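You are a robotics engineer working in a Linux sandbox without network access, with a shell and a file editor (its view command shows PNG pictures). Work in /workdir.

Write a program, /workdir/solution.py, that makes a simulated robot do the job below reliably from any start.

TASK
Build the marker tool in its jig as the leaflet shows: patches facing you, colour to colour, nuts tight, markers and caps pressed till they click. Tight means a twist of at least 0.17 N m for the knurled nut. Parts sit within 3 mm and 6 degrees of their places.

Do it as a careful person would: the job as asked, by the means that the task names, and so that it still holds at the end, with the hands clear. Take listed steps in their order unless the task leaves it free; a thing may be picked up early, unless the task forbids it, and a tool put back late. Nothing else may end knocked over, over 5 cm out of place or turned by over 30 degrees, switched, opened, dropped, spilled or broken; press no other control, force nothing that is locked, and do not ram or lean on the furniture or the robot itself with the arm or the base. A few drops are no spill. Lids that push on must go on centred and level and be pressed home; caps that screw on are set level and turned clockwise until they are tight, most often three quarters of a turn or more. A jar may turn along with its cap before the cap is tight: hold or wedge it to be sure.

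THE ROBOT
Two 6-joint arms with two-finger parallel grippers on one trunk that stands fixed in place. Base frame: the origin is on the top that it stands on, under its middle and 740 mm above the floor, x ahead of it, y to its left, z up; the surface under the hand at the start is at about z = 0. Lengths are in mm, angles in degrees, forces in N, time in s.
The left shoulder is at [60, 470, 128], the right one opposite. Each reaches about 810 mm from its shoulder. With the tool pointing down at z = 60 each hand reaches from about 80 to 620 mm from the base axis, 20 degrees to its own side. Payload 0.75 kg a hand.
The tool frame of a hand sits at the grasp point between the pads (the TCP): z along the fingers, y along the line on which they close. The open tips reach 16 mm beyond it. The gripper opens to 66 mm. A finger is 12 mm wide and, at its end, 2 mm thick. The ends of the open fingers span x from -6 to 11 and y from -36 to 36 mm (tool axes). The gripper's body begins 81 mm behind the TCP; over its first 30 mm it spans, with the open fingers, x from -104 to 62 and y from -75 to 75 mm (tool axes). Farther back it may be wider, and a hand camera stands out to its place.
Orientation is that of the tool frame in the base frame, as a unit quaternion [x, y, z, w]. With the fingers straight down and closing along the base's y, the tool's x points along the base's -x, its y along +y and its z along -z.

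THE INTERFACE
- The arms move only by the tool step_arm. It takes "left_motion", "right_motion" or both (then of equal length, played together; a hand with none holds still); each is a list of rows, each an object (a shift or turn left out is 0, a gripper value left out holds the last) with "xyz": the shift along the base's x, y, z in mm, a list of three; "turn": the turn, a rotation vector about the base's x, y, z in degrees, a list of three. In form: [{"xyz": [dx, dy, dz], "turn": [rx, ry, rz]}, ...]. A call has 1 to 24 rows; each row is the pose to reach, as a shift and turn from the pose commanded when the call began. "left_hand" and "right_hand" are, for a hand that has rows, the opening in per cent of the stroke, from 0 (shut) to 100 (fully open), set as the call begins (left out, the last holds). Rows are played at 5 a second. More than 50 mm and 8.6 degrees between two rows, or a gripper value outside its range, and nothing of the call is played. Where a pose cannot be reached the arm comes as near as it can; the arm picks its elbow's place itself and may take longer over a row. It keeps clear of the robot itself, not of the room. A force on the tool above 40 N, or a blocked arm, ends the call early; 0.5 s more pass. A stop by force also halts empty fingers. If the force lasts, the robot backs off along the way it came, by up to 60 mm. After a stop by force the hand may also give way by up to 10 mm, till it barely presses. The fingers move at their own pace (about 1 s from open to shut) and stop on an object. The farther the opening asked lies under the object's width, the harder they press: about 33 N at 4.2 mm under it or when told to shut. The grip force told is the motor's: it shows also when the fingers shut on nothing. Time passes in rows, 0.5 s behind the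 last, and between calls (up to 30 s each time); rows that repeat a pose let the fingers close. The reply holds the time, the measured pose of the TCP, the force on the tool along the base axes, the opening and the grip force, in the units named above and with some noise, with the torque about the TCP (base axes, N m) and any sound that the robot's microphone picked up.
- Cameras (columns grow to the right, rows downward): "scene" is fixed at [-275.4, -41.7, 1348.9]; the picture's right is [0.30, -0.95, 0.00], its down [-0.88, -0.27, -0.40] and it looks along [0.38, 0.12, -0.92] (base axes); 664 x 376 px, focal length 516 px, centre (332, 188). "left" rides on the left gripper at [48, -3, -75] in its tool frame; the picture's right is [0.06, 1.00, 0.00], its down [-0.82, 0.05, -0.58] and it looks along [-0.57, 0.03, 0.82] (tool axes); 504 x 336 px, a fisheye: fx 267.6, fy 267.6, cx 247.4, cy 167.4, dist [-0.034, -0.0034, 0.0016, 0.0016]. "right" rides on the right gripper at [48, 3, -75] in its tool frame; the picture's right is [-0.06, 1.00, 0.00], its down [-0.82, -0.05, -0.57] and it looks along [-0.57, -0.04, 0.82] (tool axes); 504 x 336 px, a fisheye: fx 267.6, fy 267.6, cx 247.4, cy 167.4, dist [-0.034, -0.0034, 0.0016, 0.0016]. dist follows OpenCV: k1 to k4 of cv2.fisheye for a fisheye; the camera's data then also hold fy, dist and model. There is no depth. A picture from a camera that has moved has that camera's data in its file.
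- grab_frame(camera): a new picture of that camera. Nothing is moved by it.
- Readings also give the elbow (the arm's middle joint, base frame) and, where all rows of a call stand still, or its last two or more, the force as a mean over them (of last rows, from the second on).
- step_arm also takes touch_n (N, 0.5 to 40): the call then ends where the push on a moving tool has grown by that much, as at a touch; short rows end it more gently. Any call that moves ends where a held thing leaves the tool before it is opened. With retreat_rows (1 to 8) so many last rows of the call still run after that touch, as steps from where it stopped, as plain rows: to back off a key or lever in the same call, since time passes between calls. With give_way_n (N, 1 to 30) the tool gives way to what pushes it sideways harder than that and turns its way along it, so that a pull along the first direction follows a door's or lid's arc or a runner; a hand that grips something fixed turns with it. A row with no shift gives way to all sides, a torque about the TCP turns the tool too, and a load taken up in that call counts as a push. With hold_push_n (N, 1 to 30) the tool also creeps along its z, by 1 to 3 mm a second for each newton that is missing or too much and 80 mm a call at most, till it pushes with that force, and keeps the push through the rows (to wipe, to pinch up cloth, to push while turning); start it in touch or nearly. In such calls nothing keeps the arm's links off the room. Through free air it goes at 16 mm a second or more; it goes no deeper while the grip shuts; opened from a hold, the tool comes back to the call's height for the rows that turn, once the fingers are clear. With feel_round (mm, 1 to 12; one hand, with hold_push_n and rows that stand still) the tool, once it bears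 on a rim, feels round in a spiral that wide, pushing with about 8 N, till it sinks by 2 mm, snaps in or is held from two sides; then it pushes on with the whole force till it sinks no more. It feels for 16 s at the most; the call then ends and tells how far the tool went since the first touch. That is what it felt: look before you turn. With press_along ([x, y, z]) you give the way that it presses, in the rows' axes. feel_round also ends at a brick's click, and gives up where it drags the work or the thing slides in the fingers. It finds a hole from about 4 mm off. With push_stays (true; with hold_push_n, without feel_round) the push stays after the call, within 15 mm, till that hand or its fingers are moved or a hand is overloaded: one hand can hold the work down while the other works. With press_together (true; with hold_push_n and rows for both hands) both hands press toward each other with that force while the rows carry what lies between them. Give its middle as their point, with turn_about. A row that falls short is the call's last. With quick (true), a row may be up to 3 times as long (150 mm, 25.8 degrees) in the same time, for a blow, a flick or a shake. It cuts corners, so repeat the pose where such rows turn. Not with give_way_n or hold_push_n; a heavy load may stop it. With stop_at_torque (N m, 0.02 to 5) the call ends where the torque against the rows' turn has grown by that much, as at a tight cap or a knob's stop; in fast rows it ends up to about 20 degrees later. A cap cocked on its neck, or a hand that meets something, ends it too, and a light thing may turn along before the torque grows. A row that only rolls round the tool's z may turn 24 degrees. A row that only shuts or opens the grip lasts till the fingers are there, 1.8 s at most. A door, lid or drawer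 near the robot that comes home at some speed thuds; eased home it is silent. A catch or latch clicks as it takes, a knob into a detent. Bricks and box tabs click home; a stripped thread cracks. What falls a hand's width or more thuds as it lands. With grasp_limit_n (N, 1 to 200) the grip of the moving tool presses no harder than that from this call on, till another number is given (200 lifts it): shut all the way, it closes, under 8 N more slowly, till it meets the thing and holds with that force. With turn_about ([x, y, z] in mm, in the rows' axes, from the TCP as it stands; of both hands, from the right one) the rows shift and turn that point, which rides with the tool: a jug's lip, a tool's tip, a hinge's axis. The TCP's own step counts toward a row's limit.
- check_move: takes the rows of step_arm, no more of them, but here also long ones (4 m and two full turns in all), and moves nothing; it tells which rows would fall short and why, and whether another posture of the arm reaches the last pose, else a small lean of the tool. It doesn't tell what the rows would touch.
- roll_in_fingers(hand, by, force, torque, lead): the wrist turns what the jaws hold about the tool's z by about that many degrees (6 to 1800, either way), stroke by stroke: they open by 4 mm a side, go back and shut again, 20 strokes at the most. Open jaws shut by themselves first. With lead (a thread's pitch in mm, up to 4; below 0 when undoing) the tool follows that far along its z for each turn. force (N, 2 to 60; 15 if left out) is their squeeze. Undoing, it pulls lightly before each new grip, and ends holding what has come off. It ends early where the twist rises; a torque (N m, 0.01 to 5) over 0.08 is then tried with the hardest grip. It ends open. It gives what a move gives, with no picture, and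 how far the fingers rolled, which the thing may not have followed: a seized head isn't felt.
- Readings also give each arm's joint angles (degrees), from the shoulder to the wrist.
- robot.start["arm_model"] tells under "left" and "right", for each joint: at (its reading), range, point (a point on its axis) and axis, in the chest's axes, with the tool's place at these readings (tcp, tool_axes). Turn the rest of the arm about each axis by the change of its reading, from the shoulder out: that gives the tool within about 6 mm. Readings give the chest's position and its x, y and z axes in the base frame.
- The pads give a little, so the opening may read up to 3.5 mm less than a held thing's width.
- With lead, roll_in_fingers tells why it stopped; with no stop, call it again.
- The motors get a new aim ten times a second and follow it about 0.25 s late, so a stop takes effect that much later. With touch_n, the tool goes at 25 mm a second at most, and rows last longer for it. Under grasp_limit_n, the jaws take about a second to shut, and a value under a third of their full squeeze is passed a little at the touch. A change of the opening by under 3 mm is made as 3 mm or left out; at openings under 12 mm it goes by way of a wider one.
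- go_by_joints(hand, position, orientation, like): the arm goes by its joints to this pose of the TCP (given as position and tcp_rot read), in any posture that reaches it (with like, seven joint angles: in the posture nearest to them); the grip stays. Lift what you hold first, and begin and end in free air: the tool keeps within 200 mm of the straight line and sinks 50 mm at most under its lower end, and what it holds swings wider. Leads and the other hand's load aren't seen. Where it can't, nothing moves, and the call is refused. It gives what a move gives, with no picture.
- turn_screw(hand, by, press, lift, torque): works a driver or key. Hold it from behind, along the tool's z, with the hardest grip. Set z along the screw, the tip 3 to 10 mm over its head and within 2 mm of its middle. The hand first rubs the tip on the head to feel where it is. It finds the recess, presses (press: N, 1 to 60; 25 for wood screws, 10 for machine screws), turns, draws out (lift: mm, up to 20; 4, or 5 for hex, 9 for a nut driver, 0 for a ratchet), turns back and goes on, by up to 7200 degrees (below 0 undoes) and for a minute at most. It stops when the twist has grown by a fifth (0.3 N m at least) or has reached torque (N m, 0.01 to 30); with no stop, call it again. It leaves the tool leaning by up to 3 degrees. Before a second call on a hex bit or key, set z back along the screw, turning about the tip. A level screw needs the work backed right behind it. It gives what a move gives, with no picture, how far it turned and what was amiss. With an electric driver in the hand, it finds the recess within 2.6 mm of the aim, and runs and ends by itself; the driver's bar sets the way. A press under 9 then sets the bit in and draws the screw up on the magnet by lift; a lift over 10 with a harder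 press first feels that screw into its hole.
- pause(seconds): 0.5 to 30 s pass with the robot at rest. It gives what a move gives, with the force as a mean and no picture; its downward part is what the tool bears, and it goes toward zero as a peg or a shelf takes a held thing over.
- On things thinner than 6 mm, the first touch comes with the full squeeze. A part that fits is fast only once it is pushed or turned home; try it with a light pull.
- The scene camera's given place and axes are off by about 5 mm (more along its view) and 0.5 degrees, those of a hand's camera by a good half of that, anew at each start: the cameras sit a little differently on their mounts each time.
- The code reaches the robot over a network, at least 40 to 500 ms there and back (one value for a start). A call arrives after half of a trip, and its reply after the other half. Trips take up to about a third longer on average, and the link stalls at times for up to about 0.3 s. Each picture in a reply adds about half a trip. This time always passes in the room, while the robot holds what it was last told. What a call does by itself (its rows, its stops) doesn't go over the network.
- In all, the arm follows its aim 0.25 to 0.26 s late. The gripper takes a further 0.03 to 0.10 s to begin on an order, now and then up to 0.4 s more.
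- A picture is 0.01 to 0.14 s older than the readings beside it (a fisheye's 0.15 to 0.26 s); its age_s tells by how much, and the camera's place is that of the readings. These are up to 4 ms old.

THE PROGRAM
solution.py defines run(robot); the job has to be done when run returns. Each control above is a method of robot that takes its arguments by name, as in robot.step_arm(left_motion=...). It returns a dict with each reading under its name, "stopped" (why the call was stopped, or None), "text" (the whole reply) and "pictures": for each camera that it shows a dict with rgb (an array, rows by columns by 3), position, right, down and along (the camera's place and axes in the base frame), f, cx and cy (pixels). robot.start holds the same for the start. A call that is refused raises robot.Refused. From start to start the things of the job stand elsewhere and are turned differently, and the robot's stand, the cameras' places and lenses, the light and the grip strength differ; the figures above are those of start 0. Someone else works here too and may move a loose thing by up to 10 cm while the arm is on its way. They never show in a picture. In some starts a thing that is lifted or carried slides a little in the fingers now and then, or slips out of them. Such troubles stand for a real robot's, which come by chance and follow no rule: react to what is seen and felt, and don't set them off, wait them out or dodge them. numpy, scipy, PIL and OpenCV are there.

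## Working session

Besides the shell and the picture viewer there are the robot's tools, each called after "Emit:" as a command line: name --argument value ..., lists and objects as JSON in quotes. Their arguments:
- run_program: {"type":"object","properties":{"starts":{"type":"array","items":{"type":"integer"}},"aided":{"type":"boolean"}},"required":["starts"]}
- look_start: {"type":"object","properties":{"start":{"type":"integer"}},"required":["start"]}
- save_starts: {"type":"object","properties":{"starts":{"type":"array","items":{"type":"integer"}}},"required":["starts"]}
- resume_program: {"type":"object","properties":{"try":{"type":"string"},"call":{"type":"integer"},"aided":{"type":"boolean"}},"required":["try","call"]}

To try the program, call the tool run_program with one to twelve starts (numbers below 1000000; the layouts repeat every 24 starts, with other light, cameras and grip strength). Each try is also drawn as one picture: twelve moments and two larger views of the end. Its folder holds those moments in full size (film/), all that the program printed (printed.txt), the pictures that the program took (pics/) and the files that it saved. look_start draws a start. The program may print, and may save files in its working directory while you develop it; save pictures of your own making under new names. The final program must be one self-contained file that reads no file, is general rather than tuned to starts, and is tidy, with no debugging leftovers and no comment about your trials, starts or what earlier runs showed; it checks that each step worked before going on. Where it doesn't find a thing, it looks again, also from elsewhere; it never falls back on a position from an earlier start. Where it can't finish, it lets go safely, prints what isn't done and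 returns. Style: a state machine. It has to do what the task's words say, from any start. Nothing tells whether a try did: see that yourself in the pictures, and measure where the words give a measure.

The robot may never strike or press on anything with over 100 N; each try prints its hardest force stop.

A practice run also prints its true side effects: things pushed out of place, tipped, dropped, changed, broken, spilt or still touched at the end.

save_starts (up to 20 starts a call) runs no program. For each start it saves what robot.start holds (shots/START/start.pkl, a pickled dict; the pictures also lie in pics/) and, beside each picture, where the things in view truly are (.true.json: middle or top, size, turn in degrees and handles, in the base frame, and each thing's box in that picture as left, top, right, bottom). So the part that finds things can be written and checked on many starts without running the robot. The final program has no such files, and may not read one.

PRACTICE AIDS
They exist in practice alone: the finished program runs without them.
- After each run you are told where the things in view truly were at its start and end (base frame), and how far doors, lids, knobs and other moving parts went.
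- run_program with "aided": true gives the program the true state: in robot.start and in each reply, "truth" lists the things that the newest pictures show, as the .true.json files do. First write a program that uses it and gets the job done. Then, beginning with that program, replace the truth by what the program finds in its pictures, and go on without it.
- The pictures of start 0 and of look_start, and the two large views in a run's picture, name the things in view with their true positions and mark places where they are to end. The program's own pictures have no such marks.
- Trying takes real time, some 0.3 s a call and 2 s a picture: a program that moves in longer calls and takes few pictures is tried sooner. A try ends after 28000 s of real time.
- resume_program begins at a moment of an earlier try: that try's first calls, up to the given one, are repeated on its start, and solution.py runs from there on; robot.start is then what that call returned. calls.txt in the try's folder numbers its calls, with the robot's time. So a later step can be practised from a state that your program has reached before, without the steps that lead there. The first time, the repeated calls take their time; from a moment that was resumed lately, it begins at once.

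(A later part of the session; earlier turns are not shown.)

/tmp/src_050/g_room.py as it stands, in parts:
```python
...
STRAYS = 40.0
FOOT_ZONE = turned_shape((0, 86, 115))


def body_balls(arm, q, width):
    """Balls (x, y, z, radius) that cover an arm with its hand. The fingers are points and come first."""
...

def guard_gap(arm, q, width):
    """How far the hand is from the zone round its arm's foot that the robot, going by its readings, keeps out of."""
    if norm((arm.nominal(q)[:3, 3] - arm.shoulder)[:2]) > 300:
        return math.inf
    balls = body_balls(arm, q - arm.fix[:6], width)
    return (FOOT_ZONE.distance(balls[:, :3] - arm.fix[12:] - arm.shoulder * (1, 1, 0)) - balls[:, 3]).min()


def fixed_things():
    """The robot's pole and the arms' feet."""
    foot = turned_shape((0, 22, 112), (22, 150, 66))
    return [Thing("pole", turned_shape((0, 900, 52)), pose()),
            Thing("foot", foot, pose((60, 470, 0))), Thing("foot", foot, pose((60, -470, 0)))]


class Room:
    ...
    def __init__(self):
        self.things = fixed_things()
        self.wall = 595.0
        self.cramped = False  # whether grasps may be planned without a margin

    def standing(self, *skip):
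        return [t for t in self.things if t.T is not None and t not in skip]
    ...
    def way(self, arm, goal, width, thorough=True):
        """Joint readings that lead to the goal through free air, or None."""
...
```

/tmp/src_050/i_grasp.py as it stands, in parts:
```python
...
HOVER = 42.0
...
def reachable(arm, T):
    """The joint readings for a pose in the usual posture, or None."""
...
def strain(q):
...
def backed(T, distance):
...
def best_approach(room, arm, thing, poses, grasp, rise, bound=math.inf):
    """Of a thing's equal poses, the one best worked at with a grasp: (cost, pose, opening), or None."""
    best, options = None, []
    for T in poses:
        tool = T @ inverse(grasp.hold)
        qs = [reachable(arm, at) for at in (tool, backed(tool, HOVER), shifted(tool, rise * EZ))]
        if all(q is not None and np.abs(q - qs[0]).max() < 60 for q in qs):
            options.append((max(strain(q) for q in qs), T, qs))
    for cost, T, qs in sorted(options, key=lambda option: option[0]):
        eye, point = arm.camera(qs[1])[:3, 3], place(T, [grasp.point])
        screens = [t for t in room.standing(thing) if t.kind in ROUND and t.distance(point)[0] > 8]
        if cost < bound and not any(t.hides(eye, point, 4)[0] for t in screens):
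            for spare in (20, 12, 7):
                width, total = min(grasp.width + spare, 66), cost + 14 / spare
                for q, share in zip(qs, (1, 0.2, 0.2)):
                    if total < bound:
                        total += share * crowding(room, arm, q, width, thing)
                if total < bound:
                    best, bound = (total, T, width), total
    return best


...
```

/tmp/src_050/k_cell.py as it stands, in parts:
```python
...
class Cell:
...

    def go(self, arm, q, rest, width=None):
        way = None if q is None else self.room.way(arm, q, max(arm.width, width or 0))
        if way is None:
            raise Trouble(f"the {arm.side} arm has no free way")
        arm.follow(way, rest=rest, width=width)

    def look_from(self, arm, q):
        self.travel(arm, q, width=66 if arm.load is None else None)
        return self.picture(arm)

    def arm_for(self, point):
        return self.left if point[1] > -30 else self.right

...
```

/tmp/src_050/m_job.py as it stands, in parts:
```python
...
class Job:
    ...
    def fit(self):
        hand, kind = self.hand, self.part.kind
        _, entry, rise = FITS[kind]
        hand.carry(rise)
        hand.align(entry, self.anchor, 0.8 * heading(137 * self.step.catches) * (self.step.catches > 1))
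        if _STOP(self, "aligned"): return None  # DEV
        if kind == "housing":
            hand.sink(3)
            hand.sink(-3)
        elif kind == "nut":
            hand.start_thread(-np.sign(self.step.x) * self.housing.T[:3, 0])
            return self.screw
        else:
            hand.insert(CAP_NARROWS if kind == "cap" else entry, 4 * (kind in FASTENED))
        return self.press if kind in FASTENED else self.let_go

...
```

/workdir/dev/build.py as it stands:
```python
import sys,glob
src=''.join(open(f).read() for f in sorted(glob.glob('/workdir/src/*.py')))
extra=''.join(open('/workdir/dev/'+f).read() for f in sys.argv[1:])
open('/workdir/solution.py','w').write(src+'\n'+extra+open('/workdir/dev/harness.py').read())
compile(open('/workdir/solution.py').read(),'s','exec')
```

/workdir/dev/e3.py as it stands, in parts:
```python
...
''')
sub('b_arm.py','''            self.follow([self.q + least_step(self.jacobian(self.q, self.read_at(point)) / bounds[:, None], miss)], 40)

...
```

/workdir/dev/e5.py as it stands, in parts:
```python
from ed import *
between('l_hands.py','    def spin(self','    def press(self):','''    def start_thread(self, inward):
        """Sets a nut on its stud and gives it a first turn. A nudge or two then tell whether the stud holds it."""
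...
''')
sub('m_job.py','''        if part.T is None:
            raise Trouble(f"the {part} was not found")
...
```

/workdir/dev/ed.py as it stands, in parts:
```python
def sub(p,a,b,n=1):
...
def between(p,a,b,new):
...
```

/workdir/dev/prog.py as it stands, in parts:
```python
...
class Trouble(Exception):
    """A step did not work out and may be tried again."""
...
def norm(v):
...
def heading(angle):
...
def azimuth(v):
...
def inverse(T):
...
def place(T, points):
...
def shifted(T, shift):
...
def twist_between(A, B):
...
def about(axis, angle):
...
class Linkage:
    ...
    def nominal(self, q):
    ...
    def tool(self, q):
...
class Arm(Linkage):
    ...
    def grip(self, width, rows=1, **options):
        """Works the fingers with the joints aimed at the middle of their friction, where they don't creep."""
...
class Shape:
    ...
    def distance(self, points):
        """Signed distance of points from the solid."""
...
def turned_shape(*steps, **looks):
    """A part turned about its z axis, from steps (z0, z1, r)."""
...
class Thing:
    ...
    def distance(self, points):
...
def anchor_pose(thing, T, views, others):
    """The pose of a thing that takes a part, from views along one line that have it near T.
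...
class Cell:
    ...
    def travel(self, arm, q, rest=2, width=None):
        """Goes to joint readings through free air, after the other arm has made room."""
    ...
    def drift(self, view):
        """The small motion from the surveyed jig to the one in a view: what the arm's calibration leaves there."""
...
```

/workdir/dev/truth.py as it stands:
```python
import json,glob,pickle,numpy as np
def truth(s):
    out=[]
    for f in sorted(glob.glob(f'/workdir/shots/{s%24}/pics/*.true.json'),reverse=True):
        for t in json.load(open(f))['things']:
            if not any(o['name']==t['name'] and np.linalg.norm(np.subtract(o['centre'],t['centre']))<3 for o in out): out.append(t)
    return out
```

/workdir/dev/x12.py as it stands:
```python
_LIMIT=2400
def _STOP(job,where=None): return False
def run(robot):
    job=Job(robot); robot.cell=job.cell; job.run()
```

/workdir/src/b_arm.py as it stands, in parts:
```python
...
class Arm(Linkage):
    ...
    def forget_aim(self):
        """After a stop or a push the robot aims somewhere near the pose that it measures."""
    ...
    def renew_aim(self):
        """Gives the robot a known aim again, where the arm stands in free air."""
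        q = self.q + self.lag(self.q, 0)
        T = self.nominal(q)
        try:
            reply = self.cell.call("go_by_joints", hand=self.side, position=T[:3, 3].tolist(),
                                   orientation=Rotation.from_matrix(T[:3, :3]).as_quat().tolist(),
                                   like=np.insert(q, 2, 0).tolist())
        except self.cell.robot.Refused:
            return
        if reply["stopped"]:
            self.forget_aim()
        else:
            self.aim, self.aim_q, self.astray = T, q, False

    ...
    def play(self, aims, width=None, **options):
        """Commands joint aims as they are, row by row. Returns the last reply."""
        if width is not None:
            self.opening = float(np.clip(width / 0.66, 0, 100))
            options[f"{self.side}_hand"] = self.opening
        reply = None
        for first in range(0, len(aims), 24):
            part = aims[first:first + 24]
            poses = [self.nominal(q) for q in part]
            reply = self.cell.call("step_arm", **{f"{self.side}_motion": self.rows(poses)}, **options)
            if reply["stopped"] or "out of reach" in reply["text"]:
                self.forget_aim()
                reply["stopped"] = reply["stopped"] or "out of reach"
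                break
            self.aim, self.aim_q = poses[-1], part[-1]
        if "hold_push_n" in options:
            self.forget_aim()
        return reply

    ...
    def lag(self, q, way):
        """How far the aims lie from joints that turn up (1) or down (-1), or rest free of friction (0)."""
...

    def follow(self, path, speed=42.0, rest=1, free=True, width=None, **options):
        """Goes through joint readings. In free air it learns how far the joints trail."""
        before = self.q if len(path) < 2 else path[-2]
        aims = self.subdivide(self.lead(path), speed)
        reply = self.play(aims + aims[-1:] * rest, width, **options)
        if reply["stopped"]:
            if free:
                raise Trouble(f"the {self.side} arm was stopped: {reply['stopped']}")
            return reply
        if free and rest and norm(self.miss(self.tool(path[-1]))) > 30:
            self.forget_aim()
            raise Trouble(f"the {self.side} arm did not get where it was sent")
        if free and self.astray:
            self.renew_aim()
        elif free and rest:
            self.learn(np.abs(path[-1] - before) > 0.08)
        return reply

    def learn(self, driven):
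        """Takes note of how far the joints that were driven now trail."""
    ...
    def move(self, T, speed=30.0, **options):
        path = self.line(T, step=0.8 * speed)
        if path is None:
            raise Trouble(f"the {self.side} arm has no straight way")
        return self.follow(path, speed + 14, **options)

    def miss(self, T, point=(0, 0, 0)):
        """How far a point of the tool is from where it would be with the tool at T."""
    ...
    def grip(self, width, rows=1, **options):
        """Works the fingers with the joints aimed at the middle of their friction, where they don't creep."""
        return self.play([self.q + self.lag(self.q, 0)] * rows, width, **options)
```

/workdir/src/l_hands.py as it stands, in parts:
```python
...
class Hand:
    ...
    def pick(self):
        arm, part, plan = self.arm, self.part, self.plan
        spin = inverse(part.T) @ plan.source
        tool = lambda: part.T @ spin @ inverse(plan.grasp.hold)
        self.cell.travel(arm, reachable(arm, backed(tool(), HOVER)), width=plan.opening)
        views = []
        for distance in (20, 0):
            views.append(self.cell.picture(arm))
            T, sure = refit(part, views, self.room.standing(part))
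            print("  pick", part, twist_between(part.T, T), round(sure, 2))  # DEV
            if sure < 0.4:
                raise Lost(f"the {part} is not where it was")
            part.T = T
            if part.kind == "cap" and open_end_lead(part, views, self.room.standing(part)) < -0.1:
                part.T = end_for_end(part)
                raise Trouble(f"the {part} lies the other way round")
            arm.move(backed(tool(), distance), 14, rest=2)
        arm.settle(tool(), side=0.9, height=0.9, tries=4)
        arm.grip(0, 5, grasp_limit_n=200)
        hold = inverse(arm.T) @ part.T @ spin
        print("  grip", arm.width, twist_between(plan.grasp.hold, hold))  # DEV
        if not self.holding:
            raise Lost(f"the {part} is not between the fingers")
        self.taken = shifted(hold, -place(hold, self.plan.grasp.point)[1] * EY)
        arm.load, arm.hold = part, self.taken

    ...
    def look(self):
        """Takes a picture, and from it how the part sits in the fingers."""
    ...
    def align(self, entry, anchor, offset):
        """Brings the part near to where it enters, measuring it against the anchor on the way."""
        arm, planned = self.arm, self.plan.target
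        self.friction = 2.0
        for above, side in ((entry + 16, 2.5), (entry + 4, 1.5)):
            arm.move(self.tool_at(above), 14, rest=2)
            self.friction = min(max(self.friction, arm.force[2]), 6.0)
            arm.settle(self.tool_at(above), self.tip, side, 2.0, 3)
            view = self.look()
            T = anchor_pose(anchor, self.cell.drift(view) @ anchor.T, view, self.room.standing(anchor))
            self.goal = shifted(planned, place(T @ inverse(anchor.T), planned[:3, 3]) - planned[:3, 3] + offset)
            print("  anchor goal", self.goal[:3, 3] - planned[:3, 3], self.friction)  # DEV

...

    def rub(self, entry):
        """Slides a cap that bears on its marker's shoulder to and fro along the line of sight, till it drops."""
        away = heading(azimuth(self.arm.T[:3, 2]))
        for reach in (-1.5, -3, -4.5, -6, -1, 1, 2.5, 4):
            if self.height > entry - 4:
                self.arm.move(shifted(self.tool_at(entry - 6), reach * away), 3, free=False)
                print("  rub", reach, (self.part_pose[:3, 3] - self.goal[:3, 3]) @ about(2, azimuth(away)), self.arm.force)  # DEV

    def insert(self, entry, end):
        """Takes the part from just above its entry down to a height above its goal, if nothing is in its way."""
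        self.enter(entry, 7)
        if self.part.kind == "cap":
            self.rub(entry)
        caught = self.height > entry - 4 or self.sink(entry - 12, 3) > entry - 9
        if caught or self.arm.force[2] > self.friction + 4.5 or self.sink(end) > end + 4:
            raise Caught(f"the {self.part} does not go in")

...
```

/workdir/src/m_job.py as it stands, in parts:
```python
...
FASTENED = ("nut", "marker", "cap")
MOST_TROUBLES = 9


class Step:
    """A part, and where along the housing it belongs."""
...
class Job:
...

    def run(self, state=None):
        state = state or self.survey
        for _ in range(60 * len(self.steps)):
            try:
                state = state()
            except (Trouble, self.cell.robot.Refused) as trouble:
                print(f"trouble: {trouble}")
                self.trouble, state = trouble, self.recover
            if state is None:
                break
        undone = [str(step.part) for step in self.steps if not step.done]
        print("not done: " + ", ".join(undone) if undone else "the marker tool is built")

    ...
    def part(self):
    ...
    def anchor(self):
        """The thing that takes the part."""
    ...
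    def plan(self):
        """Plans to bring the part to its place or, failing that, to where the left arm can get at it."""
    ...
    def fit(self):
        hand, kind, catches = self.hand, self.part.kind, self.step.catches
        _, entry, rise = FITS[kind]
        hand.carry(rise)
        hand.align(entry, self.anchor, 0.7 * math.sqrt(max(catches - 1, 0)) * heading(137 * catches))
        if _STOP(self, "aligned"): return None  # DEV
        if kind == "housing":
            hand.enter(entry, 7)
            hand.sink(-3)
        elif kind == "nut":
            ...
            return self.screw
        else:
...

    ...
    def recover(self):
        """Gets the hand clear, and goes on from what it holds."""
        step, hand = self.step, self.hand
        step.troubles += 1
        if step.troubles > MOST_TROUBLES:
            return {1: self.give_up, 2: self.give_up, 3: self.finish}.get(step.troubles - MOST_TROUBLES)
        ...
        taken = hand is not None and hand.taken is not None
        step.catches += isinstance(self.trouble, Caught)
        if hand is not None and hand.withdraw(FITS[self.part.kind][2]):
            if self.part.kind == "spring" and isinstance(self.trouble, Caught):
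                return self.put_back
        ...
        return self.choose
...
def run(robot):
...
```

```bash
cd /workdir/dev; cat > e1.py <<'E'
from ed import *
sub('l_hands.py','''        arm, planned = self.arm, self.plan.target
        self.friction = 2.0
''','''        arm, planned, views = self.arm, self.plan.target, []
        self.friction = 2.0
''')
sub('l_hands.py','''            view = self.look()
            T = anchor_pose(anchor, self.cell.drift(view) @ anchor.T, view, self.room.standing(anchor))
            self.goal = shifted(planned, place(T @ inverse(anchor.T), planned[:3, 3]) - planned[:3, 3] + offset)
''','''            views.append(self.look())
            T = anchor_pose(anchor, self.cell.drift(views[-1]) @ anchor.T, views, self.room.standing(anchor))
            aside = about(2, azimuth(planned[:3, 3] - views[-1].eye))[:, :2] @ offset
            self.goal = shifted(planned, place(T @ inverse(anchor.T), planned[:3, 3]) - planned[:3, 3] + aside)
''')
sub('l_hands.py','''"""Brings the part near to where it enters, measuring it against the anchor on the way."""''','''"""Brings the part near to where it enters, measuring it against the anchor on the way.

        The offset is counted along the line of sight and across it.
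        """''')
between('l_hands.py','    def rub(self, entry):','    def insert(self, entry, end):','')
sub('l_hands.py','''        if self.part.kind == "cap":
            self.rub(entry)
''','')
sub('l_hands.py','''        self.cell.travel(arm, reachable(arm, backed(tool(), HOVER)), width=plan.opening)
''','''        arm.grip(plan.opening, 4)
        self.cell.travel(arm, reachable(arm, backed(tool(), HOVER)))
''')
sub('m_job.py','''MOST_TROUBLES = 9
''','''MOST_TROUBLES = 9
# Where a part is tried after it has caught, along the line of sight and across it.
RETRIES = ((0, 0), (0, 0), (-1, 0), (1, 0), (-0.4, 0.7), (0.4, -0.7), (-1.9, 0), (1.9, 0), (-0.7, -0.7), (0.7, 0.7))
''')
sub('m_job.py','''        hand, kind, catches = self.hand, self.part.kind, self.step.catches
''','''        hand, kind = self.hand, self.part.kind
''')
sub('m_job.py','0.7 * math.sqrt(max(catches - 1, 0)) * heading(137 * catches))','RETRIES[self.step.catches % len(RETRIES)])')
sub('m_job.py','''        step, hand = self.step, self.hand
        step.troubles += 1
''','''        step, hand, caught = self.step, self.hand, isinstance(self.trouble, Caught)
        step.catches += caught
        step.troubles += not caught or step.catches > len(RETRIES)
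''')
sub('m_job.py','''        step.catches += isinstance(self.trouble, Caught)
''','''        if hand is not None and not taken:
            self.room.shunned.append(hand.plan.source @ inverse(hand.plan.grasp.hold))
''')
sub('m_job.py','''self.part.kind == "spring" and isinstance(self.trouble, Caught):''','''self.part.kind == "spring" and caught:''')
sub('g_room.py','''FOOT_ZONE = turned_shape((0, 86, 115))
''','''FOOT_ZONE, POLE_ZONE = turned_shape((0, 86, 115)), turned_shape((0, 46, 53), (46, 900, 35))
''')
between('g_room.py','def guard_gap(','def fixed_things','''def guard_gap(arm, q, width):
    """How far the hand is from the zones round its arm's foot and the pole, which the robot guards by its readings."""
    gap, at = math.inf, arm.nominal(q)[:3, 3]
    for zone, middle, size in ((FOOT_ZONE, arm.shoulder * (1, 1, 0), 300), (POLE_ZONE, np.zeros(3), 230)):
        if norm((at - middle)[:2]) < size:
            balls = body_balls(arm, q - arm.fix[:6], width)
            gap = min(gap, (zone.distance(balls[:, :3] - arm.fix[12:] - middle) - balls[:, 3]).min())
    return gap


''')
sub('g_room.py','turned_shape((0, 900, 52))','turned_shape((0, 44, 52), (44, 900, 39))')
sub('g_room.py','''        self.cramped = False  # whether grasps may be planned without a margin
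''','''        self.cramped = False  # whether grasps may be planned without a margin
        self.shunned = []  # poses of the tool at which taking a part has failed
''')
sub('i_grasp.py','''            options.append((max(strain(q) for q in qs), T, qs))
''','''            failures = sum(norm(twist_between(tool, other)) < 15 for other in room.shunned)
            options.append((max(strain(q) for q in qs) + 6 * failures, T, qs))
''')
E
python3 e1.py; cat ed.py; cat dry.py | head -60; grep -n "def rub\|def insert" ../src/l_hands.py
```

```text
def sub(p,a,b,n=1):
    p='/workdir/src/'+p; s=open(p).read(); assert s.count(a)>=1,(p,a); assert n==0 or s.count(a)==1,('many',p,a); open(p,'w').write(s.replace(a,b))
def between(p,a,b,new):
    p='/workdir/src/'+p; s=open(p).read(); i=s.index(a); j=s.index(b,i+1) if b else len(s); open(p,'w').write(s[:i]+new+s[j:])
from off import *
from truth import truth
import io,contextlib
prog._keep=lambda *a:None; prog._STOP=lambda *a:False
JIGS=pickle.load(open('/workdir/dev/jigs.pkl','rb'))
def make(n,flip=0):
    S=pickle.load(open(f'/workdir/shots/{n}/start.pkl','rb')); job=Job(types.SimpleNamespace(start=S)); c=job.cell; room=c.room; TR=truth(n)
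    c.jig=c.add('jig',JIGS[n] if n!=2 else flat_pose(270,215,0,-90)); bench=c.jig.T@flat_pose(0,0,0,90); room.wall=place(bench,(0,436,0))[1]
    c.add("other kit", bench, shape=Shape([(-60, 215, -900, -405, 0, 80), (250, 420, -900, -535, 0, 260)]))
    room.things.append(Thing("leaflet", Shape([(0, 160, -216, 216, 0, 305), (-12, 0, -216, 216, -14, 8)]), bench@pose((248,0,0),about(1,30))))
    of=lambda name:[t for t in TR if t['name']==name]
    M=np.array([of(k+' marker')[0]['centre'] for k in COLOURS]); M=M[np.argsort(-M[:,1])]; c.add('marker rack',flat_pose(*M[:,:2].mean(0),0,azimuth(M[2]-M[0])))
    p=of('retaining plate')[0]; c.add('plate rack',flat_pose(*p['centre'][:2],0,wrap(p['yaw']+90,180)-90))
    names={'housing':'tool housing','plate':'retaining plate','spring':'coil spring','nut':'knurled nut','cap':'marker cap'}
    for s in job.steps:
        P=s.part; L=of(((P.colour+' ') if P.colour else '')+names.get(P.kind,P.kind))
        if not L: s.done=True; continue
        t=L[0]; TR.remove(t); x,y,z=t['centre']
        if t['tilt']>45: P.T=lying_pose(P.shape,np.array([x,y,0.]),t['yaw']+(90 if t['foot_top_z'][1]-t['foot_top_z'][0]>18 and P.kind=='cap' else 0)+180*flip); P.T[2,3]=max(z,7.6)
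        else: P.T=flat_pose(x,y,max(t['foot_top_z'][0],0),t['yaw'])
    return job
AX=90
def dry(n,flip=0):
    job=make(n,flip); c=job.cell; out=[]; t0=time.time(); log=[]
    for a in c.arms: a.q=reachable(a,pose(PARK[a.side],tool_turn(0)))
    for k in range(40):
        if job.choose()==job.finish: break
        P=job.part; at=P.middle.round().astype(int).tolist()
        try:
            with contextlib.redirect_stdout(io.StringIO()): nxt=job.plan()
        except Trouble:
            out.append(f'FAIL {P} {at} {"lying %.0f"%azimuth(P.axis) if is_lying(P.T) else ""}'); job.step.done=True; P.T=job.goal if P.kind!='spring' else None
            if P.kind=='housing': P.T=c.jig.T@pose(SEAT*EZ)
            continue
        if nxt==job.choose: out.append(f'putoff {P}'); continue
        pl=job.hand.plan; arm=pl.arm; H=pl.grasp.hold; tool=pl.source@inverse(H); note=''
        q=reachable(arm,backed(tool,HOVER))
        if c.room.way(arm,q,pl.opening) is None: note+=' NOWAY1'
        arm.q=reachable(arm,shifted(tool,GRIPS[P.kind][3]*EZ)); arm.load=P; arm.hold=H; P.T=arm.T@H
        q=reachable(arm,shifted(pl.target,(50 if job.aside else FITS[P.kind][2])*EZ)@inverse(H))
        if c.room.way(arm,q,pl.grasp.width) is None: note+=' NOWAY2'
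        arm.load=None; P.T=pl.target; arm.q=reachable(arm,backed(pl.target@inverse(H),HOVER))
        if arm is c.right: arm.q=reachable(arm,pose(PARK['right'],tool_turn(0)))
        lean=angle_between(H[:3,2],-EZ); log.append((P.kind,job.aside,pl))
        if job.aside or note or pl.cost>15: out.append(f'{P}{at} {arm.side[0]}{">aside" if job.aside else ""}{"(end)" if pl.grasp.width>GRIPS[P.kind][0] else ""} c{pl.cost:.0f} l{lean:.0f}{note}')
        if not job.aside:
            job.step.done=True
            if P.kind=='spring': P.T=None
    print(n,flip,'%.0fs'%(time.time()-t0),'; '.join(out),flush=True); return log
if __name__=='__main__':
    for a in sys.argv[1:]:
        for flip in (0,1): dry(int(a),flip)
140:    def insert(self, entry, end):
```

```bash
cd /workdir/dev; cat > e1.py <<'E'
from ed import *
sub('l_hands.py','''        arm.grip(plan.opening, 4)
        self.cell.travel(arm, reachable(arm, backed(tool(), HOVER)))
''','''        self.cell.travel(arm, reachable(arm, backed(tool(), HOVER)), width=plan.opening)
''')
between('k_cell.py','    def go(self','    def look_from','''    def go(self, arm, q, rest, width=None):
        """The fingers narrow before the way, and widen after it."""
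        if width is not None and width < arm.width - 2:
            arm.grip(width, 4)
        way = None if q is None else self.room.way(arm, q, arm.width)
        if way is None:
            raise Trouble(f"the {arm.side} arm has no free way")
        arm.follow(way, rest=rest)
        if width is not None and width > arm.width + 2:
            arm.grip(width, 4)

''')
sub('b_arm.py','def follow(self, path, speed=42.0, rest=1, free=True, width=None, **options):','def follow(self, path, speed=42.0, rest=1, free=True):')
sub('b_arm.py','reply = self.play(aims + aims[-1:] * rest, width, **options)','reply = self.play(aims + aims[-1:] * rest)')
sub('b_arm.py','''            if free:
                raise Trouble(f"the {self.side} arm was stopped: {reply['stopped']}")
            return reply
        if free and rest and norm(self.miss(self.tool(path[-1]))) > 30:
            self.forget_aim()
            raise Trouble(f"the {self.side} arm did not get where it was sent")
        if free and self.astray:
            self.renew_aim()
        elif free and rest:
            self.learn(np.abs(path[-1] - before) > 0.08)
        return reply
''','''            raise Trouble(f"the {self.side} arm was stopped: {reply['stopped']}")
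        if rest and norm(self.miss(self.tool(path[-1]))) > 30:
            self.forget_aim()
            raise Trouble(f"the {self.side} arm did not get where it was sent")
        if self.astray:
            self.renew_aim()
        elif rest:
            self.learn(np.abs(path[-1] - before) > 0.08)
''')
sub('b_arm.py','''        if reply["stopped"]:
            raise Trouble(f"the {self.side} arm was stopped''','''        if not free:
            return
        if reply["stopped"]:
            raise Trouble(f"the {self.side} arm was stopped''')
sub('b_arm.py','return self.follow(path, speed + 14, **options)','self.follow(path, speed + 14, **options)')
sub('b_arm.py','''        if "hold_push_n" in options:
            self.forget_aim()
''','')
sub('b_arm.py','        return self.play([self.q + self.lag(self.q, 0)] * rows','        self.play([self.q + self.lag(self.q, 0)] * rows')
sub('m_job.py','''    def run(self, state=None):
        state = state or self.survey
''','''    def run(self):
        state = self.survey
''')
E
python3 e1.py; grep -n "follow(\|\.move(" ../src/*.py | grep -v "def " | grep "=" | head -30; (timeout 500 python3 dry.py 20 0 2 14 21 > /tmp/d1.txt 2>&1 &) ; timeout 500 python3 dry.py 4 5 10 13 12; sleep 20; cat /tmp/d1.txt
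```

```text
../src/k_cell.py:59:        arm.follow(way, rest=rest)
../src/l_hands.py:64:            arm.move(backed(tool(), distance), 14, rest=2)
../src/l_hands.py:75:        self.arm.move(shifted(self.arm.T, GRIPS[self.part.kind][3] * EZ), 12, rest=2)
../src/l_hands.py:110:            arm.move(self.tool_at(above), 14, rest=2)
../src/l_hands.py:128:        arm.follow([arm.q + arm.swing(self.tip, entry - depth - self.height)], 3, free=False)
../src/l_hands.py:133:        self.arm.move(self.tool_at(above), speed, free=False)
../src/l_hands.py:152:        arm.follow([q for q in path if q is not None], free=False)
../src/l_hands.py:155:            arm.move(shifted(before, reach * inward + 0.5 * EZ), 3, rest=2, free=False)
../src/l_hands.py:158:                arm.move(before, 3, free=False)
../src/l_hands.py:227:        self.arm.move(self.tool_at(12), 14, rest=2)
../src/l_hands.py:242:        arm.move(backed(arm.T, HOVER), 12, rest=2)
../src/l_hands.py:254:            arm.move(T, 10, rest=2)
4 0 28s spring[258, 173, 25] l>aside c4 l0; purple marker[249, -191, 69] l c15 l45; teal cap[506, -104, 8] r>aside c6 l80; teal cap[120, 0, 7] l c15 l55; purple cap[301, -153, 8] l c19 l45
4 1 28s spring[258, 173, 25] l>aside c4 l0; purple marker[249, -191, 69] l c15 l45; teal cap[506, -104, 8] r>aside(end) c11 l90; teal cap[120, 0, 7] l c15 l55; purple cap[301, -153, 8] r>aside(end) c15 l90; purple cap[120, 0, 7] l c15 l55; orange cap[369, -83, 8] r>aside c6 l70
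5 0 29s spring[226, 123, 25] l>aside c6 l10; nut[429, -107, 8] r>aside c5 l10; teal cap[124, 57, 8] l>aside c4 l90; orange cap[274, -157, 13] r>aside c6 l80; orange cap[140, -20, 7] l c16 l65
5 1 33s spring[226, 123, 25] l>aside c6 l10; nut[429, -107, 8] r>aside c5 l10; teal cap[124, 57, 8] l>aside c4 l90; purple cap[158, 177, 8] l>aside c11 l120; orange cap[274, -157, 13] r>aside c6 l100; orange cap[140, -20, 7] l c16 l65
10 0 16s spring[255, 196, 25] l>aside c4 l10; orange cap[236, -225, 8] r>aside(end) c10 l90
10 1 20s spring[255, 196, 25] l>aside c4 l10; teal cap[234, -33, 8] r>aside c4 l90; purple cap[300, 5, 8] l c17 l65; orange cap[236, -225, 8] r>aside(end) c11 l90
13 0 18s purple cap[278, 135, 18] l>aside c15 l100; nut[193, -238, 8] r>aside c5 l10; nut[410, -77, 8] r>aside c4 l10; teal cap[443, 168, 8] l>aside c4 l90
13 1 16s purple cap[278, 135, 18] l>aside c6 l80; nut[193, -238, 8] r>aside c5 l10; nut[410, -77, 8] r>aside c4 l10; teal cap[443, 168, 8] l c18 l65; orange cap[456, -89, 8] r>aside c4 l90; orange cap[140, 0, 7] l c16 l65
12 0 22s spring[228, 206, 25] l>aside c5 l10; nut[430, -106, 8] r>aside c4 l0; nut[489, -152, 8] r>aside c3 l0; purple marker[326, -168, 69] l c16 l55; teal cap[117, -127, 8] r>aside c4 l90; teal cap[140, -20, 7] l c15 l45; purple cap[417, 80, 8] l>aside c4 l90; orange cap[298, -175, 16] r>aside(end) c10 l90; orange cap[140, -20, 7] l c16 l65
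12 1 23s spring[228, 206, 25] l>aside c5 l10; nut[430, -106, 8] r>aside c4 l0; nut[489, -152, 8] r>aside c3 l0; purple marker[326, -168, 69] l c16 l55; teal cap[117, -127, 8] r>aside c4 l90; teal cap[140, -20, 7] l c15 l45; orange cap[298, -175, 16] r>aside(end) c10 l90; orange cap[140, -20, 7] l c16 l65
20 0 45s spring[175, 538, 15] l>aside c22 l50; nut[402, -121, 8] r>aside c5 l10; teal cap[135, 8, 8] l c21 l65; orange cap[77, -12, 8] r>aside(end) c9 l90; orange cap[140, -20, 7] l c16 l65
20 1 50s spring[175, 538, 15] l>aside c22 l50; nut[402, -121, 8] r>aside c4 l10; teal cap[135, 8, 8] l>aside c4 l90; orange cap[77, -12, 8] r>aside(end) c10 l90; orange cap[140, -20, 7] l c16 l65
0 0 29s purple cap[212, 181, 18] l>aside c6 l80; nut[238, -160, 8] r>aside c4 l10; nut[366, -189, 8] r>aside c5 l0; teal cap[62, -86, 8] r>aside c6 l80; teal cap[220, -20, 7] l c16 l65; purple cap[340, 100, 7] l c16 l65; orange cap[153, 15, 8] l>aside c4 l100
0 1 29s purple cap[212, 181, 18] l>aside c8 l90; nut[238, -160, 8] r>aside c4 l10; nut[366, -189, 8] r>aside c5 l0; teal cap[62, -86, 8] r>aside c7 l110; teal cap[220, -20, 7] l c16 l65; purple cap[340, 100, 7] l c16 l65; orange cap[153, 15, 8] l c21 l65
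2 0 25s nut[430, -145, 8] r>aside c6 l0; purple cap[308, 66, 8] l>aside(end) c6 l90
2 1 24s nut[430, -145, 8] r>aside c6 l0; teal cap[105, 3, 8] l>aside(end) c8 l90; purple cap[308, 66, 8] l>aside(end) c7 l90; orange cap[258, -62, 8] r>aside c4 l90
14 0 27s spring[121, 363, 15] l>aside c17 l20; nut[577, -105, 8] r>aside c5 l20; purple cap[457, 310, 8] l c17 l65; orange cap[40, 93, 8] l c18 l45
```

```bash
cd /workdir; cat /tmp/d1.txt | tail -3; pkill -f dry.py; python3 dev/build.py x12.py
```

```text
2 1 24s nut[430, -145, 8] r>aside c6 l0; teal cap[105, 3, 8] l>aside(end) c8 l90; purple cap[308, 66, 8] l>aside(end) c7 l90; orange cap[258, -62, 8] r>aside c4 l90
14 0 27s spring[121, 363, 15] l>aside c17 l20; nut[577, -105, 8] r>aside c5 l20; purple cap[457, 310, 8] l c17 l65; orange cap[40, 93, 8] l c18 l45
14 1 28s spring[121, 363, 15] l>aside c17 l20; nut[577, -105, 8] r>aside c5 l20; teal cap[461, -16, 8] r>aside(end) c6 l90; purple cap[457, 310, 8] l c20 l65
```

Emit:
run_program --starts '[140,143]'

```text
start 140: the program ran to its end; ended at 1590 s after 800 calls; force stops 0; side effects: head nut is still touched; picture: runs/058_start140/film.png
truly, at the start (base frame, mm): tool housing middle [330.0, 143.0, 49.0], turned -2.0 degrees; retaining plate middle [278.0, 410.0, 21.0], turned -92.0 degrees; coil spring middle [175.0, 538.0, 15.0], turned 35.0 degrees; orange plunger middle [63.0, 311.0, 25.0], turned 77.0 degrees; coil spring middle [235.0, 550.0, 15.0], turned 13.0 degrees; purple plunger middle [406.0, 472.0, 25.0], turned -58.0 degrees; coil spring middle [129.0, 183.0, 15.0], turned -171.0 degrees; teal plunger middle [372.0, 355.0, 25.0], turned -150.0 degrees; orange marker middle [341.0, -78.0, 69.0], turned 90.0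 degrees; orange marker cap middle [77.0, -12.0, 8.0], turned -79.0 degrees; purple marker middle [340.0, -130.0, 69.0], turned 90.0 degrees; purple marker cap middle [401.0, 242.0, 8.0], turned -90.0 degrees; teal marker middle [341.0, -26.0, 69.0], turned 90.0 degrees; teal marker cap middle [135.0, 8.0, 8.0], turned 20.0 degrees; knurled nut middle [212.0, -45.0, 8.0], turned 133.0 degrees; knurled nut middle [402.0, -121.0, 8.0], turned 143.0 degrees
truly, at the end (base frame, mm): tool housing middle [336.0, 466.0, 162.0], turned -172.0 degrees; retaining plate middle [300.0, 466.0, 171.0], turned -173.0 degrees; teal plunger middle [307.0, 465.0, 138.0], turned 87.0 degrees; orange marker middle [341.0, -78.0, 69.0], turned 90.0 degrees; orange marker cap middle [77.0, -12.0, 8.0], turned -79.0 degrees; purple marker middle [340.0, -130.0, 69.0], turned 90.0 degrees; purple marker cap middle [401.0, 242.0, 8.0], turned -90.0 degrees; teal marker middle [341.0, -26.0, 69.0], turned 90.0 degrees; teal marker cap middle [135.0, 8.0, 8.0], turned 20.0 degrees; knurled nut middle [212.0, -45.0, 8.0], turned 133.0 degrees; knurled nut middle [300.0, 469.0, 240.0], turned 122.0 degrees; contour slice middle [275.0, -360.0, 31.0], turned -91.0 degrees; contour slice middle [385.0, -360.0, 43.0], turned -89.0 degrees; peg board middle [247.0, 411.0, 10.0], turned -92.0 degrees; clamp bar middle [318.0, -591.0, 8.0], turned -91.0 degrees; spacer block middle [420.0, -495.0, 8.0], turned -2.0 degrees
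blocked (upper arm on something outside); the commanded pose is now the measured one
  hold [ 0.26  0.1   0.01 -0.14 -0.01 -0.05] 0.24 21.2
  anchor [-3.42 -0.44 -0.47] 0.47
  anchor goal [ 0.44  3.18 -0.43] 6.0
  hold [ 0.34 -0.16 -0.02 -0.05 -0.01 -0.02] 0.25 21.2
  anchor [ 0.16 -0.15  0.15] 0.07
  anchor goal [ 0.99 -0.57  0.35] 6.0
  aligned [ 0.48  0.16 -0.2 ] [0.03 0.33 0.3 ]
  enter 4 [-0.09  0.03  5.35  0.39  0.65  0.35] [-1.9  2.8  2.6]
  nudge 4.89 [-5.38 -9.67 -0.02] [-3.12  8.7  -4.95]
  nudge 8.84 [ -5.38 -13.7    1.49] [-5.33  9.62 -2.99]
trouble: the nut does not go onto its stud
trouble: the left arm was stopped: stopped in row 7 (left hand): the arm was blocked (upper arm on something outside); the commanded pose is now the measured one
  hold [-0.48 -0.23  8.18  0.06 -1.55  0.02] 0.26 21.4
  anchor [-0.58  0.02 -0.14] 0.19
  anchor goal [0.16 0.21 0.05] 6.0
  hold [ 0.83  0.11  0.41  0.11 -0.13  0.04] 0.24 21.2
  anchor [-0.72  0.36 -0.37] 0.12
  anchor goal [ 0.44  0.23 -0.22] 6.0
  aligned [ 0.44  0.06 -0.  ] [0.72 0.04 0.3 ]
  enter 4 [-0.23  0.12  6.14  1.07  0.35  0.43] [-0.9 -1.5  6.7]
  nudge 4.83 [-2.67 -5.77  4.81] [-1.67  8.36 -6.13]
  nudge 9.34 [ -1.23 -10.56   7.58] [-2.82  7.89 -1.71]
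trouble: the nut does not go onto its stud
  hold [ 0.29 -0.03  0.01 -0.13 -0.06 -0.05] 0.27 21.2
  anchor [-3.42 -0.04 -0.56] 0.39
  anchor goal [ 0.13  3.43 -0.75] 6.0
  hold [-0.36  0.15 -0.18 -0.12  0.   -0.05] 0.28 21.2
  anchor [-3.42 -0.7  -0.54] 0.33
  anchor goal [-0.74  3.59 -0.39] 6.0
  aligned [0.04 0.22 0.17] [0.86 0.39 0.39]
  enter 4 [-0.37  0.17  4.57  1.46  0.8   0.46] [-2.6  3.9  0.7]
  nudge 5.65 [-0.39 -6.85  7.57] [-1.98  8.03 -5.76]
  nudge 6.64 [-1.26 -7.92  6.88] [-0.2   2.73  2.93]
trouble: the nut does not go onto its stud
  hold [-0.05  0.58 -0.16  0.24  0.03  0.1 ] 0.27 21.2
  anchor [-3.3   1.51 -0.46] 0.31
  anchor goal [ 1.31  4.47 -0.56] 6.0
  hold [-0.05  0.06 -0.03  0.07  0.04  0.03] 0.23 21.2
  anchor [-3.53 -0.48 -0.36] 0.29
  anchor goal [-0.91  4.62 -0.32] 6.0
  aligned [-0.27 -0.14  0.11] [0.66 0.39 0.24]
  enter 4 [-0.73 -0.09  3.72  1.36  0.74  0.24] [-2.4  5.3 -0.1]
  nudge 5.81 [-1.79 -6.88  6.45] [-2.15  8.17 -5.88]
  nudge 7.89 [-0.87 -8.92  4.98] [-0.14  2.82  2.96]
trouble: the nut does not go onto its stud
trouble: the left arm has no free way
trouble: the left arm has no free way
not done: nut, nut, teal marker, purple marker, orange marker, teal cap, purple cap, orange cap
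real 926 s cpu 125 s

start 143: the program ran to its end; ended at 1234 s after 652 calls; force stops 2, the hardest at 56 N; side effects: none; picture: runs/058_start143/film.png
truly, at the start (base frame, mm): tool housing middle [315.0, 189.0, 49.0], turned 98.0 degrees; retaining plate middle [348.0, 437.0, 21.0], turned -78.0 degrees; coil spring middle [300.0, 450.0, 23.0], turned 116.0 degrees; orange plunger middle [419.0, 299.0, 25.0], turned -145.0 degrees; coil spring middle [53.0, 257.0, 15.0], turned -93.0 degrees; purple plunger middle [53.0, 313.0, 25.0], turned 80.0 degrees; coil spring middle [427.0, 102.0, 15.0], turned 131.0 degrees; teal plunger middle [374.0, 69.0, 25.0], turned -21.0 degrees; orange marker middle [377.0, -75.0, 69.0], turned 100.0 degrees; orange marker cap middle [170.0, 18.0, 8.0], turned -68.0 degrees; purple marker middle [385.0, -126.0, 69.0], turned 100.0 degrees; purple marker cap middle [307.0, 48.0, 8.0], turned -60.0 degrees; teal marker middle [368.0, -23.0, 69.0], turned 100.0 degrees; teal marker cap middle [398.0, 232.0, 8.0], turned 21.0 degrees; knurled nut middle [54.0, -174.0, 8.0], turned -16.0 degrees; knurled nut middle [67.0, 199.0, 8.0], turned 40.0 degrees
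truly, at the end (base frame, mm): tool housing middle [232.0, 165.0, 66.0], turned -90.0 degrees; retaining plate middle [220.0, 166.0, 100.0], turned -89.0 degrees; orange plunger middle [224.0, 196.0, 86.0], turned 169.0 degrees; purple plunger middle [224.0, 165.0, 86.0], turned -133.0 degrees; teal plunger middle [224.0, 136.0, 86.0], turned -153.0 degrees; orange marker middle [377.0, -75.0, 69.0], turned 100.0 degrees; orange marker cap middle [170.0, 18.0, 8.0], turned -68.0 degrees; purple marker middle [385.0, -126.0, 69.0], turned 100.0 degrees; purple marker cap middle [307.0, 48.0, 8.0], turned -60.0 degrees; teal marker middle [368.0, -23.0, 69.0], turned 100.0 degrees; teal marker cap middle [398.0, 232.0, 8.0], turned 21.0 degrees; knurled nut middle [215.0, 231.0, 112.0], turned -129.0 degrees; knurled nut middle [67.0, 199.0, 8.0], turned 40.0 degrees; contour slice middle [275.0, -360.0, 31.0], turned -91.0 degrees; peg board middle [318.0, 431.0, 10.0], turned -78.0 degrees; contour slice middle [385.0, -360.0, 43.0], turned -89.0 degrees
[-0.66  6.76  1.69] 4.24
  aligned [-0.32  0.04 -0.19] [0.73 0.7  0.01]
  enter 4 [-0.1  -0.47  8.08  0.7   0.49 -0.08] [-3.7  6.4  9.8]
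  nudge 4.87 [ 1.94 -6.74  8.49] [-4.26  6.79 -3.52]
  nudge 8.71 [  2.3  -10.58   8.55] [-4.22  6.67 -2.09]
trouble: the nut does not go onto its stud
  hold [-0.23  0.91 -0.38  0.55  1.28  0.02] 0.54 21.2
  anchor [-4.43 -0.17 -0.54] 0.48
  anchor goal [1.53 3.   0.52] 4.34
  hold [-0.27  0.82 -0.68  0.72  0.89  0.02] 0.57 21.2
  anchor [-4.67 -0.37  0.47] 0.49
  anchor goal [1.53 3.17 1.34] 4.34
  aligned [-0.37  0.07  0.51] [0.17 0.5  0.  ]
  enter 4 [ 0.2   0.04  8.42  0.25  0.53 -0.09] [-5.8  7.7  8.7]
  nudge 1.91 [ 0.76 -5.87  6.2 ] [-4.25 11.58 -0.65]
  nudge 1.99 [ 0.98 -5.83  6.19] [-8.71 21.02  1.51]
  nut [  -0.1    -6.02    7.71    0.87   -1.68 -118.85] 0.67 [-0.22  2.98 19.91]
  roll -160 [ 0.1 -2.1  1.2] [ 0.06 -0.07  0.03] 
  nut [ 0.56 -0.6   7.28  0.13  0.21  0.  ] 0.13 [-1.58 -1.8  21.11]
  roll -159 [-0.2 -0.8 -0.4] [-0.13  0.    0.11] 
  nut [ 0.13 -0.08  6.44  0.15 -0.03  0.  ] 0.14 [-1.29 -1.69 22.05]
  roll -159 [-1.9 -1.   0.3] [0.03 0.02 0.07] 
  nut [ 0.19  0.36  6.61 -0.17  0.13 -0.  ] 0.15 [-0.59 -1.3  21.92]
  roll -159 [-0.4 -2.8  0. ] [-0.22  0.01  0.1 ] 
  nut [ 0.2  -0.08  6.08 -0.13  0.71 -0.  ] 0.14 [-0.84 -1.27 22.74]
  roll -160 [ 1.9 -5.2  0.7] [ 0.25  0.15 -0.02] 
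  nut [ 0.3  -0.16  5.95 -0.39  0.33  0.  ] 0.14 [-0.47 -1.08 22.93]
  roll -160 [ 1.  -3.8  0.3] [ 0.17  0.02 -0.01] 
  nut [-0.11  0.33  5.18 -0.31  0.41 -0.  ] 0.13 [-1.04 -1.13 22.75]
  roll -130 [-2.   2.5 -1.6] [-0.06 -0.22  0.03] stopped in row 16 (left hand): the held thing left the tool; the comma
  nut [-0.38  0.82  6.29 -0.1   0.29 -0.  ] 0.24 [ 4.   -1.41 22.61]
trouble: the left arm was stopped: stopped in row 2 (left hand): the force on the tool passed its limit at 40 N (the readings are from after the stop); the commanded pose is now the measured one
  check [ 1.35  0.69  0.99 -0.04  0.   -0.  ] 0.25
  check [ 1.58  0.37 -1.81 -0.02 -0.03  0.  ] 0.22
trouble: the nut is not in its place
[464 t=739] nut
  found nut [168.3  471.38  11.29]
[514 t=854] nut
trouble: the nut is not where it was
[514 t=854] nut
trouble: the nut was not found
[563 t=983] nut
trouble: the left arm was stopped: out of reach
[569 t=1011] nut
trouble: the nut was not found
[609 t=1104] nut
trouble: the nut was not found
not done: nut, nut, teal marker, purple marker, orange marker, teal cap, purple cap, orange cap
real 641 s cpu 156 s
```

```bash
cd /workdir; awk '/plate$/{f=1} f' runs/058_start140/printed.txt | head -90 | cut -c1-170; grep -E "^(\[|trouble|  found|[a-z].*cost)" runs/058_start140/printed.txt | head -50 | cut -c1-150
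```

```text
[481 t=988] plate
nut right aside cost 4.5 lean 10 43.2 43.2
  pick nut [ 0.49  0.91 -0.09 -0.15 -0.14 -0.  ] 0.77
  pick nut [ 0.14 -0.3  -0.11 -0.46 -0.4  -0.01] 0.79
  grip 22.5 [-0.65 -0.32  0.47  0.25 -0.17 -0.23]
  hold [ 0.09 -0.01 -0.76  0.09 -0.66  0.01] 0.56 22.5
  hold [ 0.23  0.1  -0.43 -0.07  0.14 -0.01] 0.5 22.5
  sink -0.3 [-0.38 -0.   -0.67  0.02 -0.05  0.27] [-0.7 -5.6  3.2]
[500 t=1026] nut
nut left  cost 4.1 lean 0 43.2 43.2
  pick nut [ 1.86  0.76 -0.01  0.01 -0.03 -0.  ] 0.0
trouble: the nut is not where it was
[506 t=1042] nut
  found nut [ 172.35 -102.98    8.12]
[516 t=1064] nut
nut right aside cost 3.6 lean 0 43.2 43.2
  pick nut [-0.95  0.46  0.07  0.22  0.12  0.01] 0.63
  pick nut [0.08 0.02 0.11 0.21 0.12 0.01] 0.7
  grip 21.4 [ 0.82 -0.23  0.09  0.27  0.07 -0.02]
  hold [ 0.05  0.26 -0.28 -0.36  0.11  0.  ] 0.51 21.4
  hold [-0.06  0.28 -0.17 -0.42 -0.03  0.  ] 0.53 21.4
  sink -0.3 [-0.74 -0.3   0.08  0.06  0.22  0.18] [ 0.  -1.   6.6]
[535 t=1098] nut
nut left  cost 4.1 lean 0 43.2 43.2
  pick nut [ 0.66  0.44  0.08  0.1  -0.37 -0.  ] 0.77
  pick nut [ 0.13  0.13  0.18  0.05 -0.46 -0.01] 0.83
  grip 22.5 [ 0.99  1.27  0.78 -0.2  -0.24 -0.  ]
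  hold [-0.71  0.3  -1.41  0.44  0.54  0.  ] 0.73 22.5
  hold [-0.76  0.35 -0.63  0.56  1.37  0.01] 0.63 22.5
  anchor [-4.3  -0.22 -0.02] 0.48
  anchor goal [0.04 4.53 0.11] 4.59
  hold [-0.66  0.41 -0.73  0.35  1.49  0.  ] 0.66 22.5
  anchor [-4.75 -0.9   0.32] 0.6
  anchor goal [-0.72  4.75  0.67] 4.59
  aligned [-0.11 -0.01  0.03] [0.57 0.13 0.05]
  enter 4 [-0.1   0.39  6.95  0.95  0.23  0.06] [-3.1  8.3  5.8]
  nudge 3.05 [ 1.28 -4.47  7.94] [-4.04  7.51 -3.16]
  nudge 7.93 [ 1.15 -9.4   7.99] [-3.81  8.14 -2.35]
trouble: the nut does not go onto its stud
  hold [-0.66  0.36 -0.74  0.43  1.46  0.  ] 0.59 22.5
  anchor [-4.53 -0.99 -0.48] 0.57
  anchor goal [-1.11  4.54 -0.18] 5.07
  hold [-0.66  0.43 -0.85  0.47  1.38  0.01] 0.66 22.5
  anchor [-4.72 -0.82  0.3 ] 0.59
  anchor goal [-1.03  4.78  0.58] 5.07
  aligned [-0.47 -0.31 -0.65] [0.78 0.43 0.04]
  enter 4 [-0.32 -0.36  7.28  0.83  0.51  0.05] [-5.4  8.9  7.1]
  nudge 3.94 [ 1.38 -5.31  7.19] [-3.79  8.52 -3.2 ]
  nudge 4.2 [ 2.42 -5.38  6.03] [-4.81 12.79 -1.12]
trouble: the nut does not go onto its stud
  hold [-0.38  0.34 -0.83  0.66 -1.24 -0.01] 0.63 21.4
  anchor [ 0.72 -1.83 -0.  ] 0.38
  anchor goal [-0.96  0.31  0.22] 4.96
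  hold [-0.2   0.47 -0.91  0.37  0.45  0.  ] 0.65 21.4
  anchor [ 0.1  -1.89  0.17] 0.37
  anchor goal [-1.21  1.14  0.47] 6.0
  aligned [-0.5   0.79  5.7 ] [-0.41 -0.63 -0.31]
  enter 4 [ 0.98 -0.09 10.47  0.03 -0.29 -0.28] [-3.8  7.9 14.2]
  nudge 3.92 [ 1.77 -4.53  7.86] [-3.74  9.1  -2.17]
  nudge 6.89 [ 2.2  -7.54  7.48] [-3.35  9.3  -0.31]
trouble: the nut does not go onto its stud
  hold [ -3.69   1.12   1.34  -0.04 -17.5   -0.01] 0.3 21.4
  anchor [-2.65 -1.7  -0.03] 0.5
  anchor goal [-1.    1.86  0.41] 4.4
  hold [ 1.12  0.01 -0.26  0.08 -0.18  0.03] 0.35 21.4
  anchor [ 0.04 -1.38  0.09] 0.35
  anchor goal [-0.65 -0.97  0.19] 4.4
  aligned [ 0.38 -0.17 -0.53] [-0.2   0.38 -0.11]
  enter 4 [-0.25 -0.12  3.98  0.31  0.88 -0.11] [-4.7  3.  -0.4]
  nudge 4.19 [ 1.72 -8.59  7.66] [-2.76  8.3  -3.91]
  nudge 6.39 [  1.4  -10.86   8.1 ] [-3.17  8.98 -1.96]
trouble: the nut does not go onto its stud
  hold [-1.38 -0.04 10.18 -0.11 -2.05 -0.04] 0.29 21.2
  anchor [-1.12 -0.01  0.01] 0.25
  anchor goal [0.7  1.77 0.  ] 4.34
  hold [ 0.98 -0.11  0.43 -0.04  0.12 -0.02] 0.37 21.2
  anchor [-3.4  -0.62 -0.45] 0.51
  anchor goal [ 0.22  4.3  -0.24] 4.34
  aligned [0.93 0.36 0.55] [-0.08  0.53  0.51]
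  enter 4 [-0.19  0.53  5.47  0.34  1.1   0.52] [-1.   0.8  2.4]
  nudge 5.01 [-9.12 -7.4  -2.68] [-3.87  7.6  -5.24]
  nudge 7.5 [ -9.21 -10.04  -2.34] [-6.03  7.3  -2.86]
trouble: the nut does not go onto its stud
trouble: the left arm was stopped: stopped in row 5 (left hand): the arm was blocked (upper arm on something outside); the commanded pose is now the measured one
  hold [-0.31  0.03 -0.23 -0.05 -0.31 -0.01] 0.23 21.4
  anchor [-3.21 -0.1   0.19] 0.35
  anchor goal [-0.66  3.2   0.1 ] 6.0
  hold [-0.52  0.32 -0.47  0.35 -0.39  0.13] 0.24 21.4
  anchor [-0.69 -0.19 -0.39] 0.23
  anchor goal [-0.47  0.51 -0.06] 6.0
['teal marker', 'purple marker', 'orange marker']
[45 t=85] housing
housing left  cost 3.5 lean 0 54 54
[77 t=174] housing
spring left  cost 5.0 lean 0 40.4 40.4
[110 t=241] spring
spring left  cost 7.1 lean 12 40.4 40.4
[146 t=311] spring
trouble: there is no spring where one was thought to be
[146 t=311] spring
  found spring [194.  275.   20.2]
[154 t=327] spring
trouble: there is no spring where one was thought to be
[160 t=345] spring
  found spring [173. 539.  15.]
[209 t=474] spring
spring left aside cost 18.3 lean 40 32.4 40.4
[233 t=555] spring
spring left  cost 4.6 lean 0 40.4 40.4
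trouble: the spring does not go in
[269 t=624] spring
spring left  cost 4.6 lean 0 40.4 40.4
trouble: the spring does not go in
[308 t=693] spring
spring left  cost 4.6 lean 0 40.4 40.4
[341 t=753] spring
teal plunger left  cost 4.5 lean 0 38 38
[364 t=792] teal plunger
purple plunger left  cost 4.5 lean 0 38 38
[394 t=843] purple plunger
orange plunger left  cost 8.6 lean 22 38 38
trouble: the orange plunger does not go in
trouble: the orange plunger does not go in
[449 t=936] orange plunger
plate left  cost 4.4 lean 0 54 54
trouble: the plate does not go in
[481 t=988] plate
nut right aside cost 4.5 lean 10 43.2 43.2
[500 t=1026] nut
nut left  cost 4.1 lean 0 43.2 43.2
trouble: the nut is not where it was
[506 t=1042] nut
  found nut [ 172.35 -102.98    8.12]
[516 t=1064] nut
nut right aside cost 3.6 lean 0 43.2 43.2
[535 t=1098] nut
nut left  cost 4.1 lean 0 43.2 43.2
trouble: the nut does not go onto its stud
trouble: the nut does not go onto its stud
trouble: the nut does not go onto its stud
```

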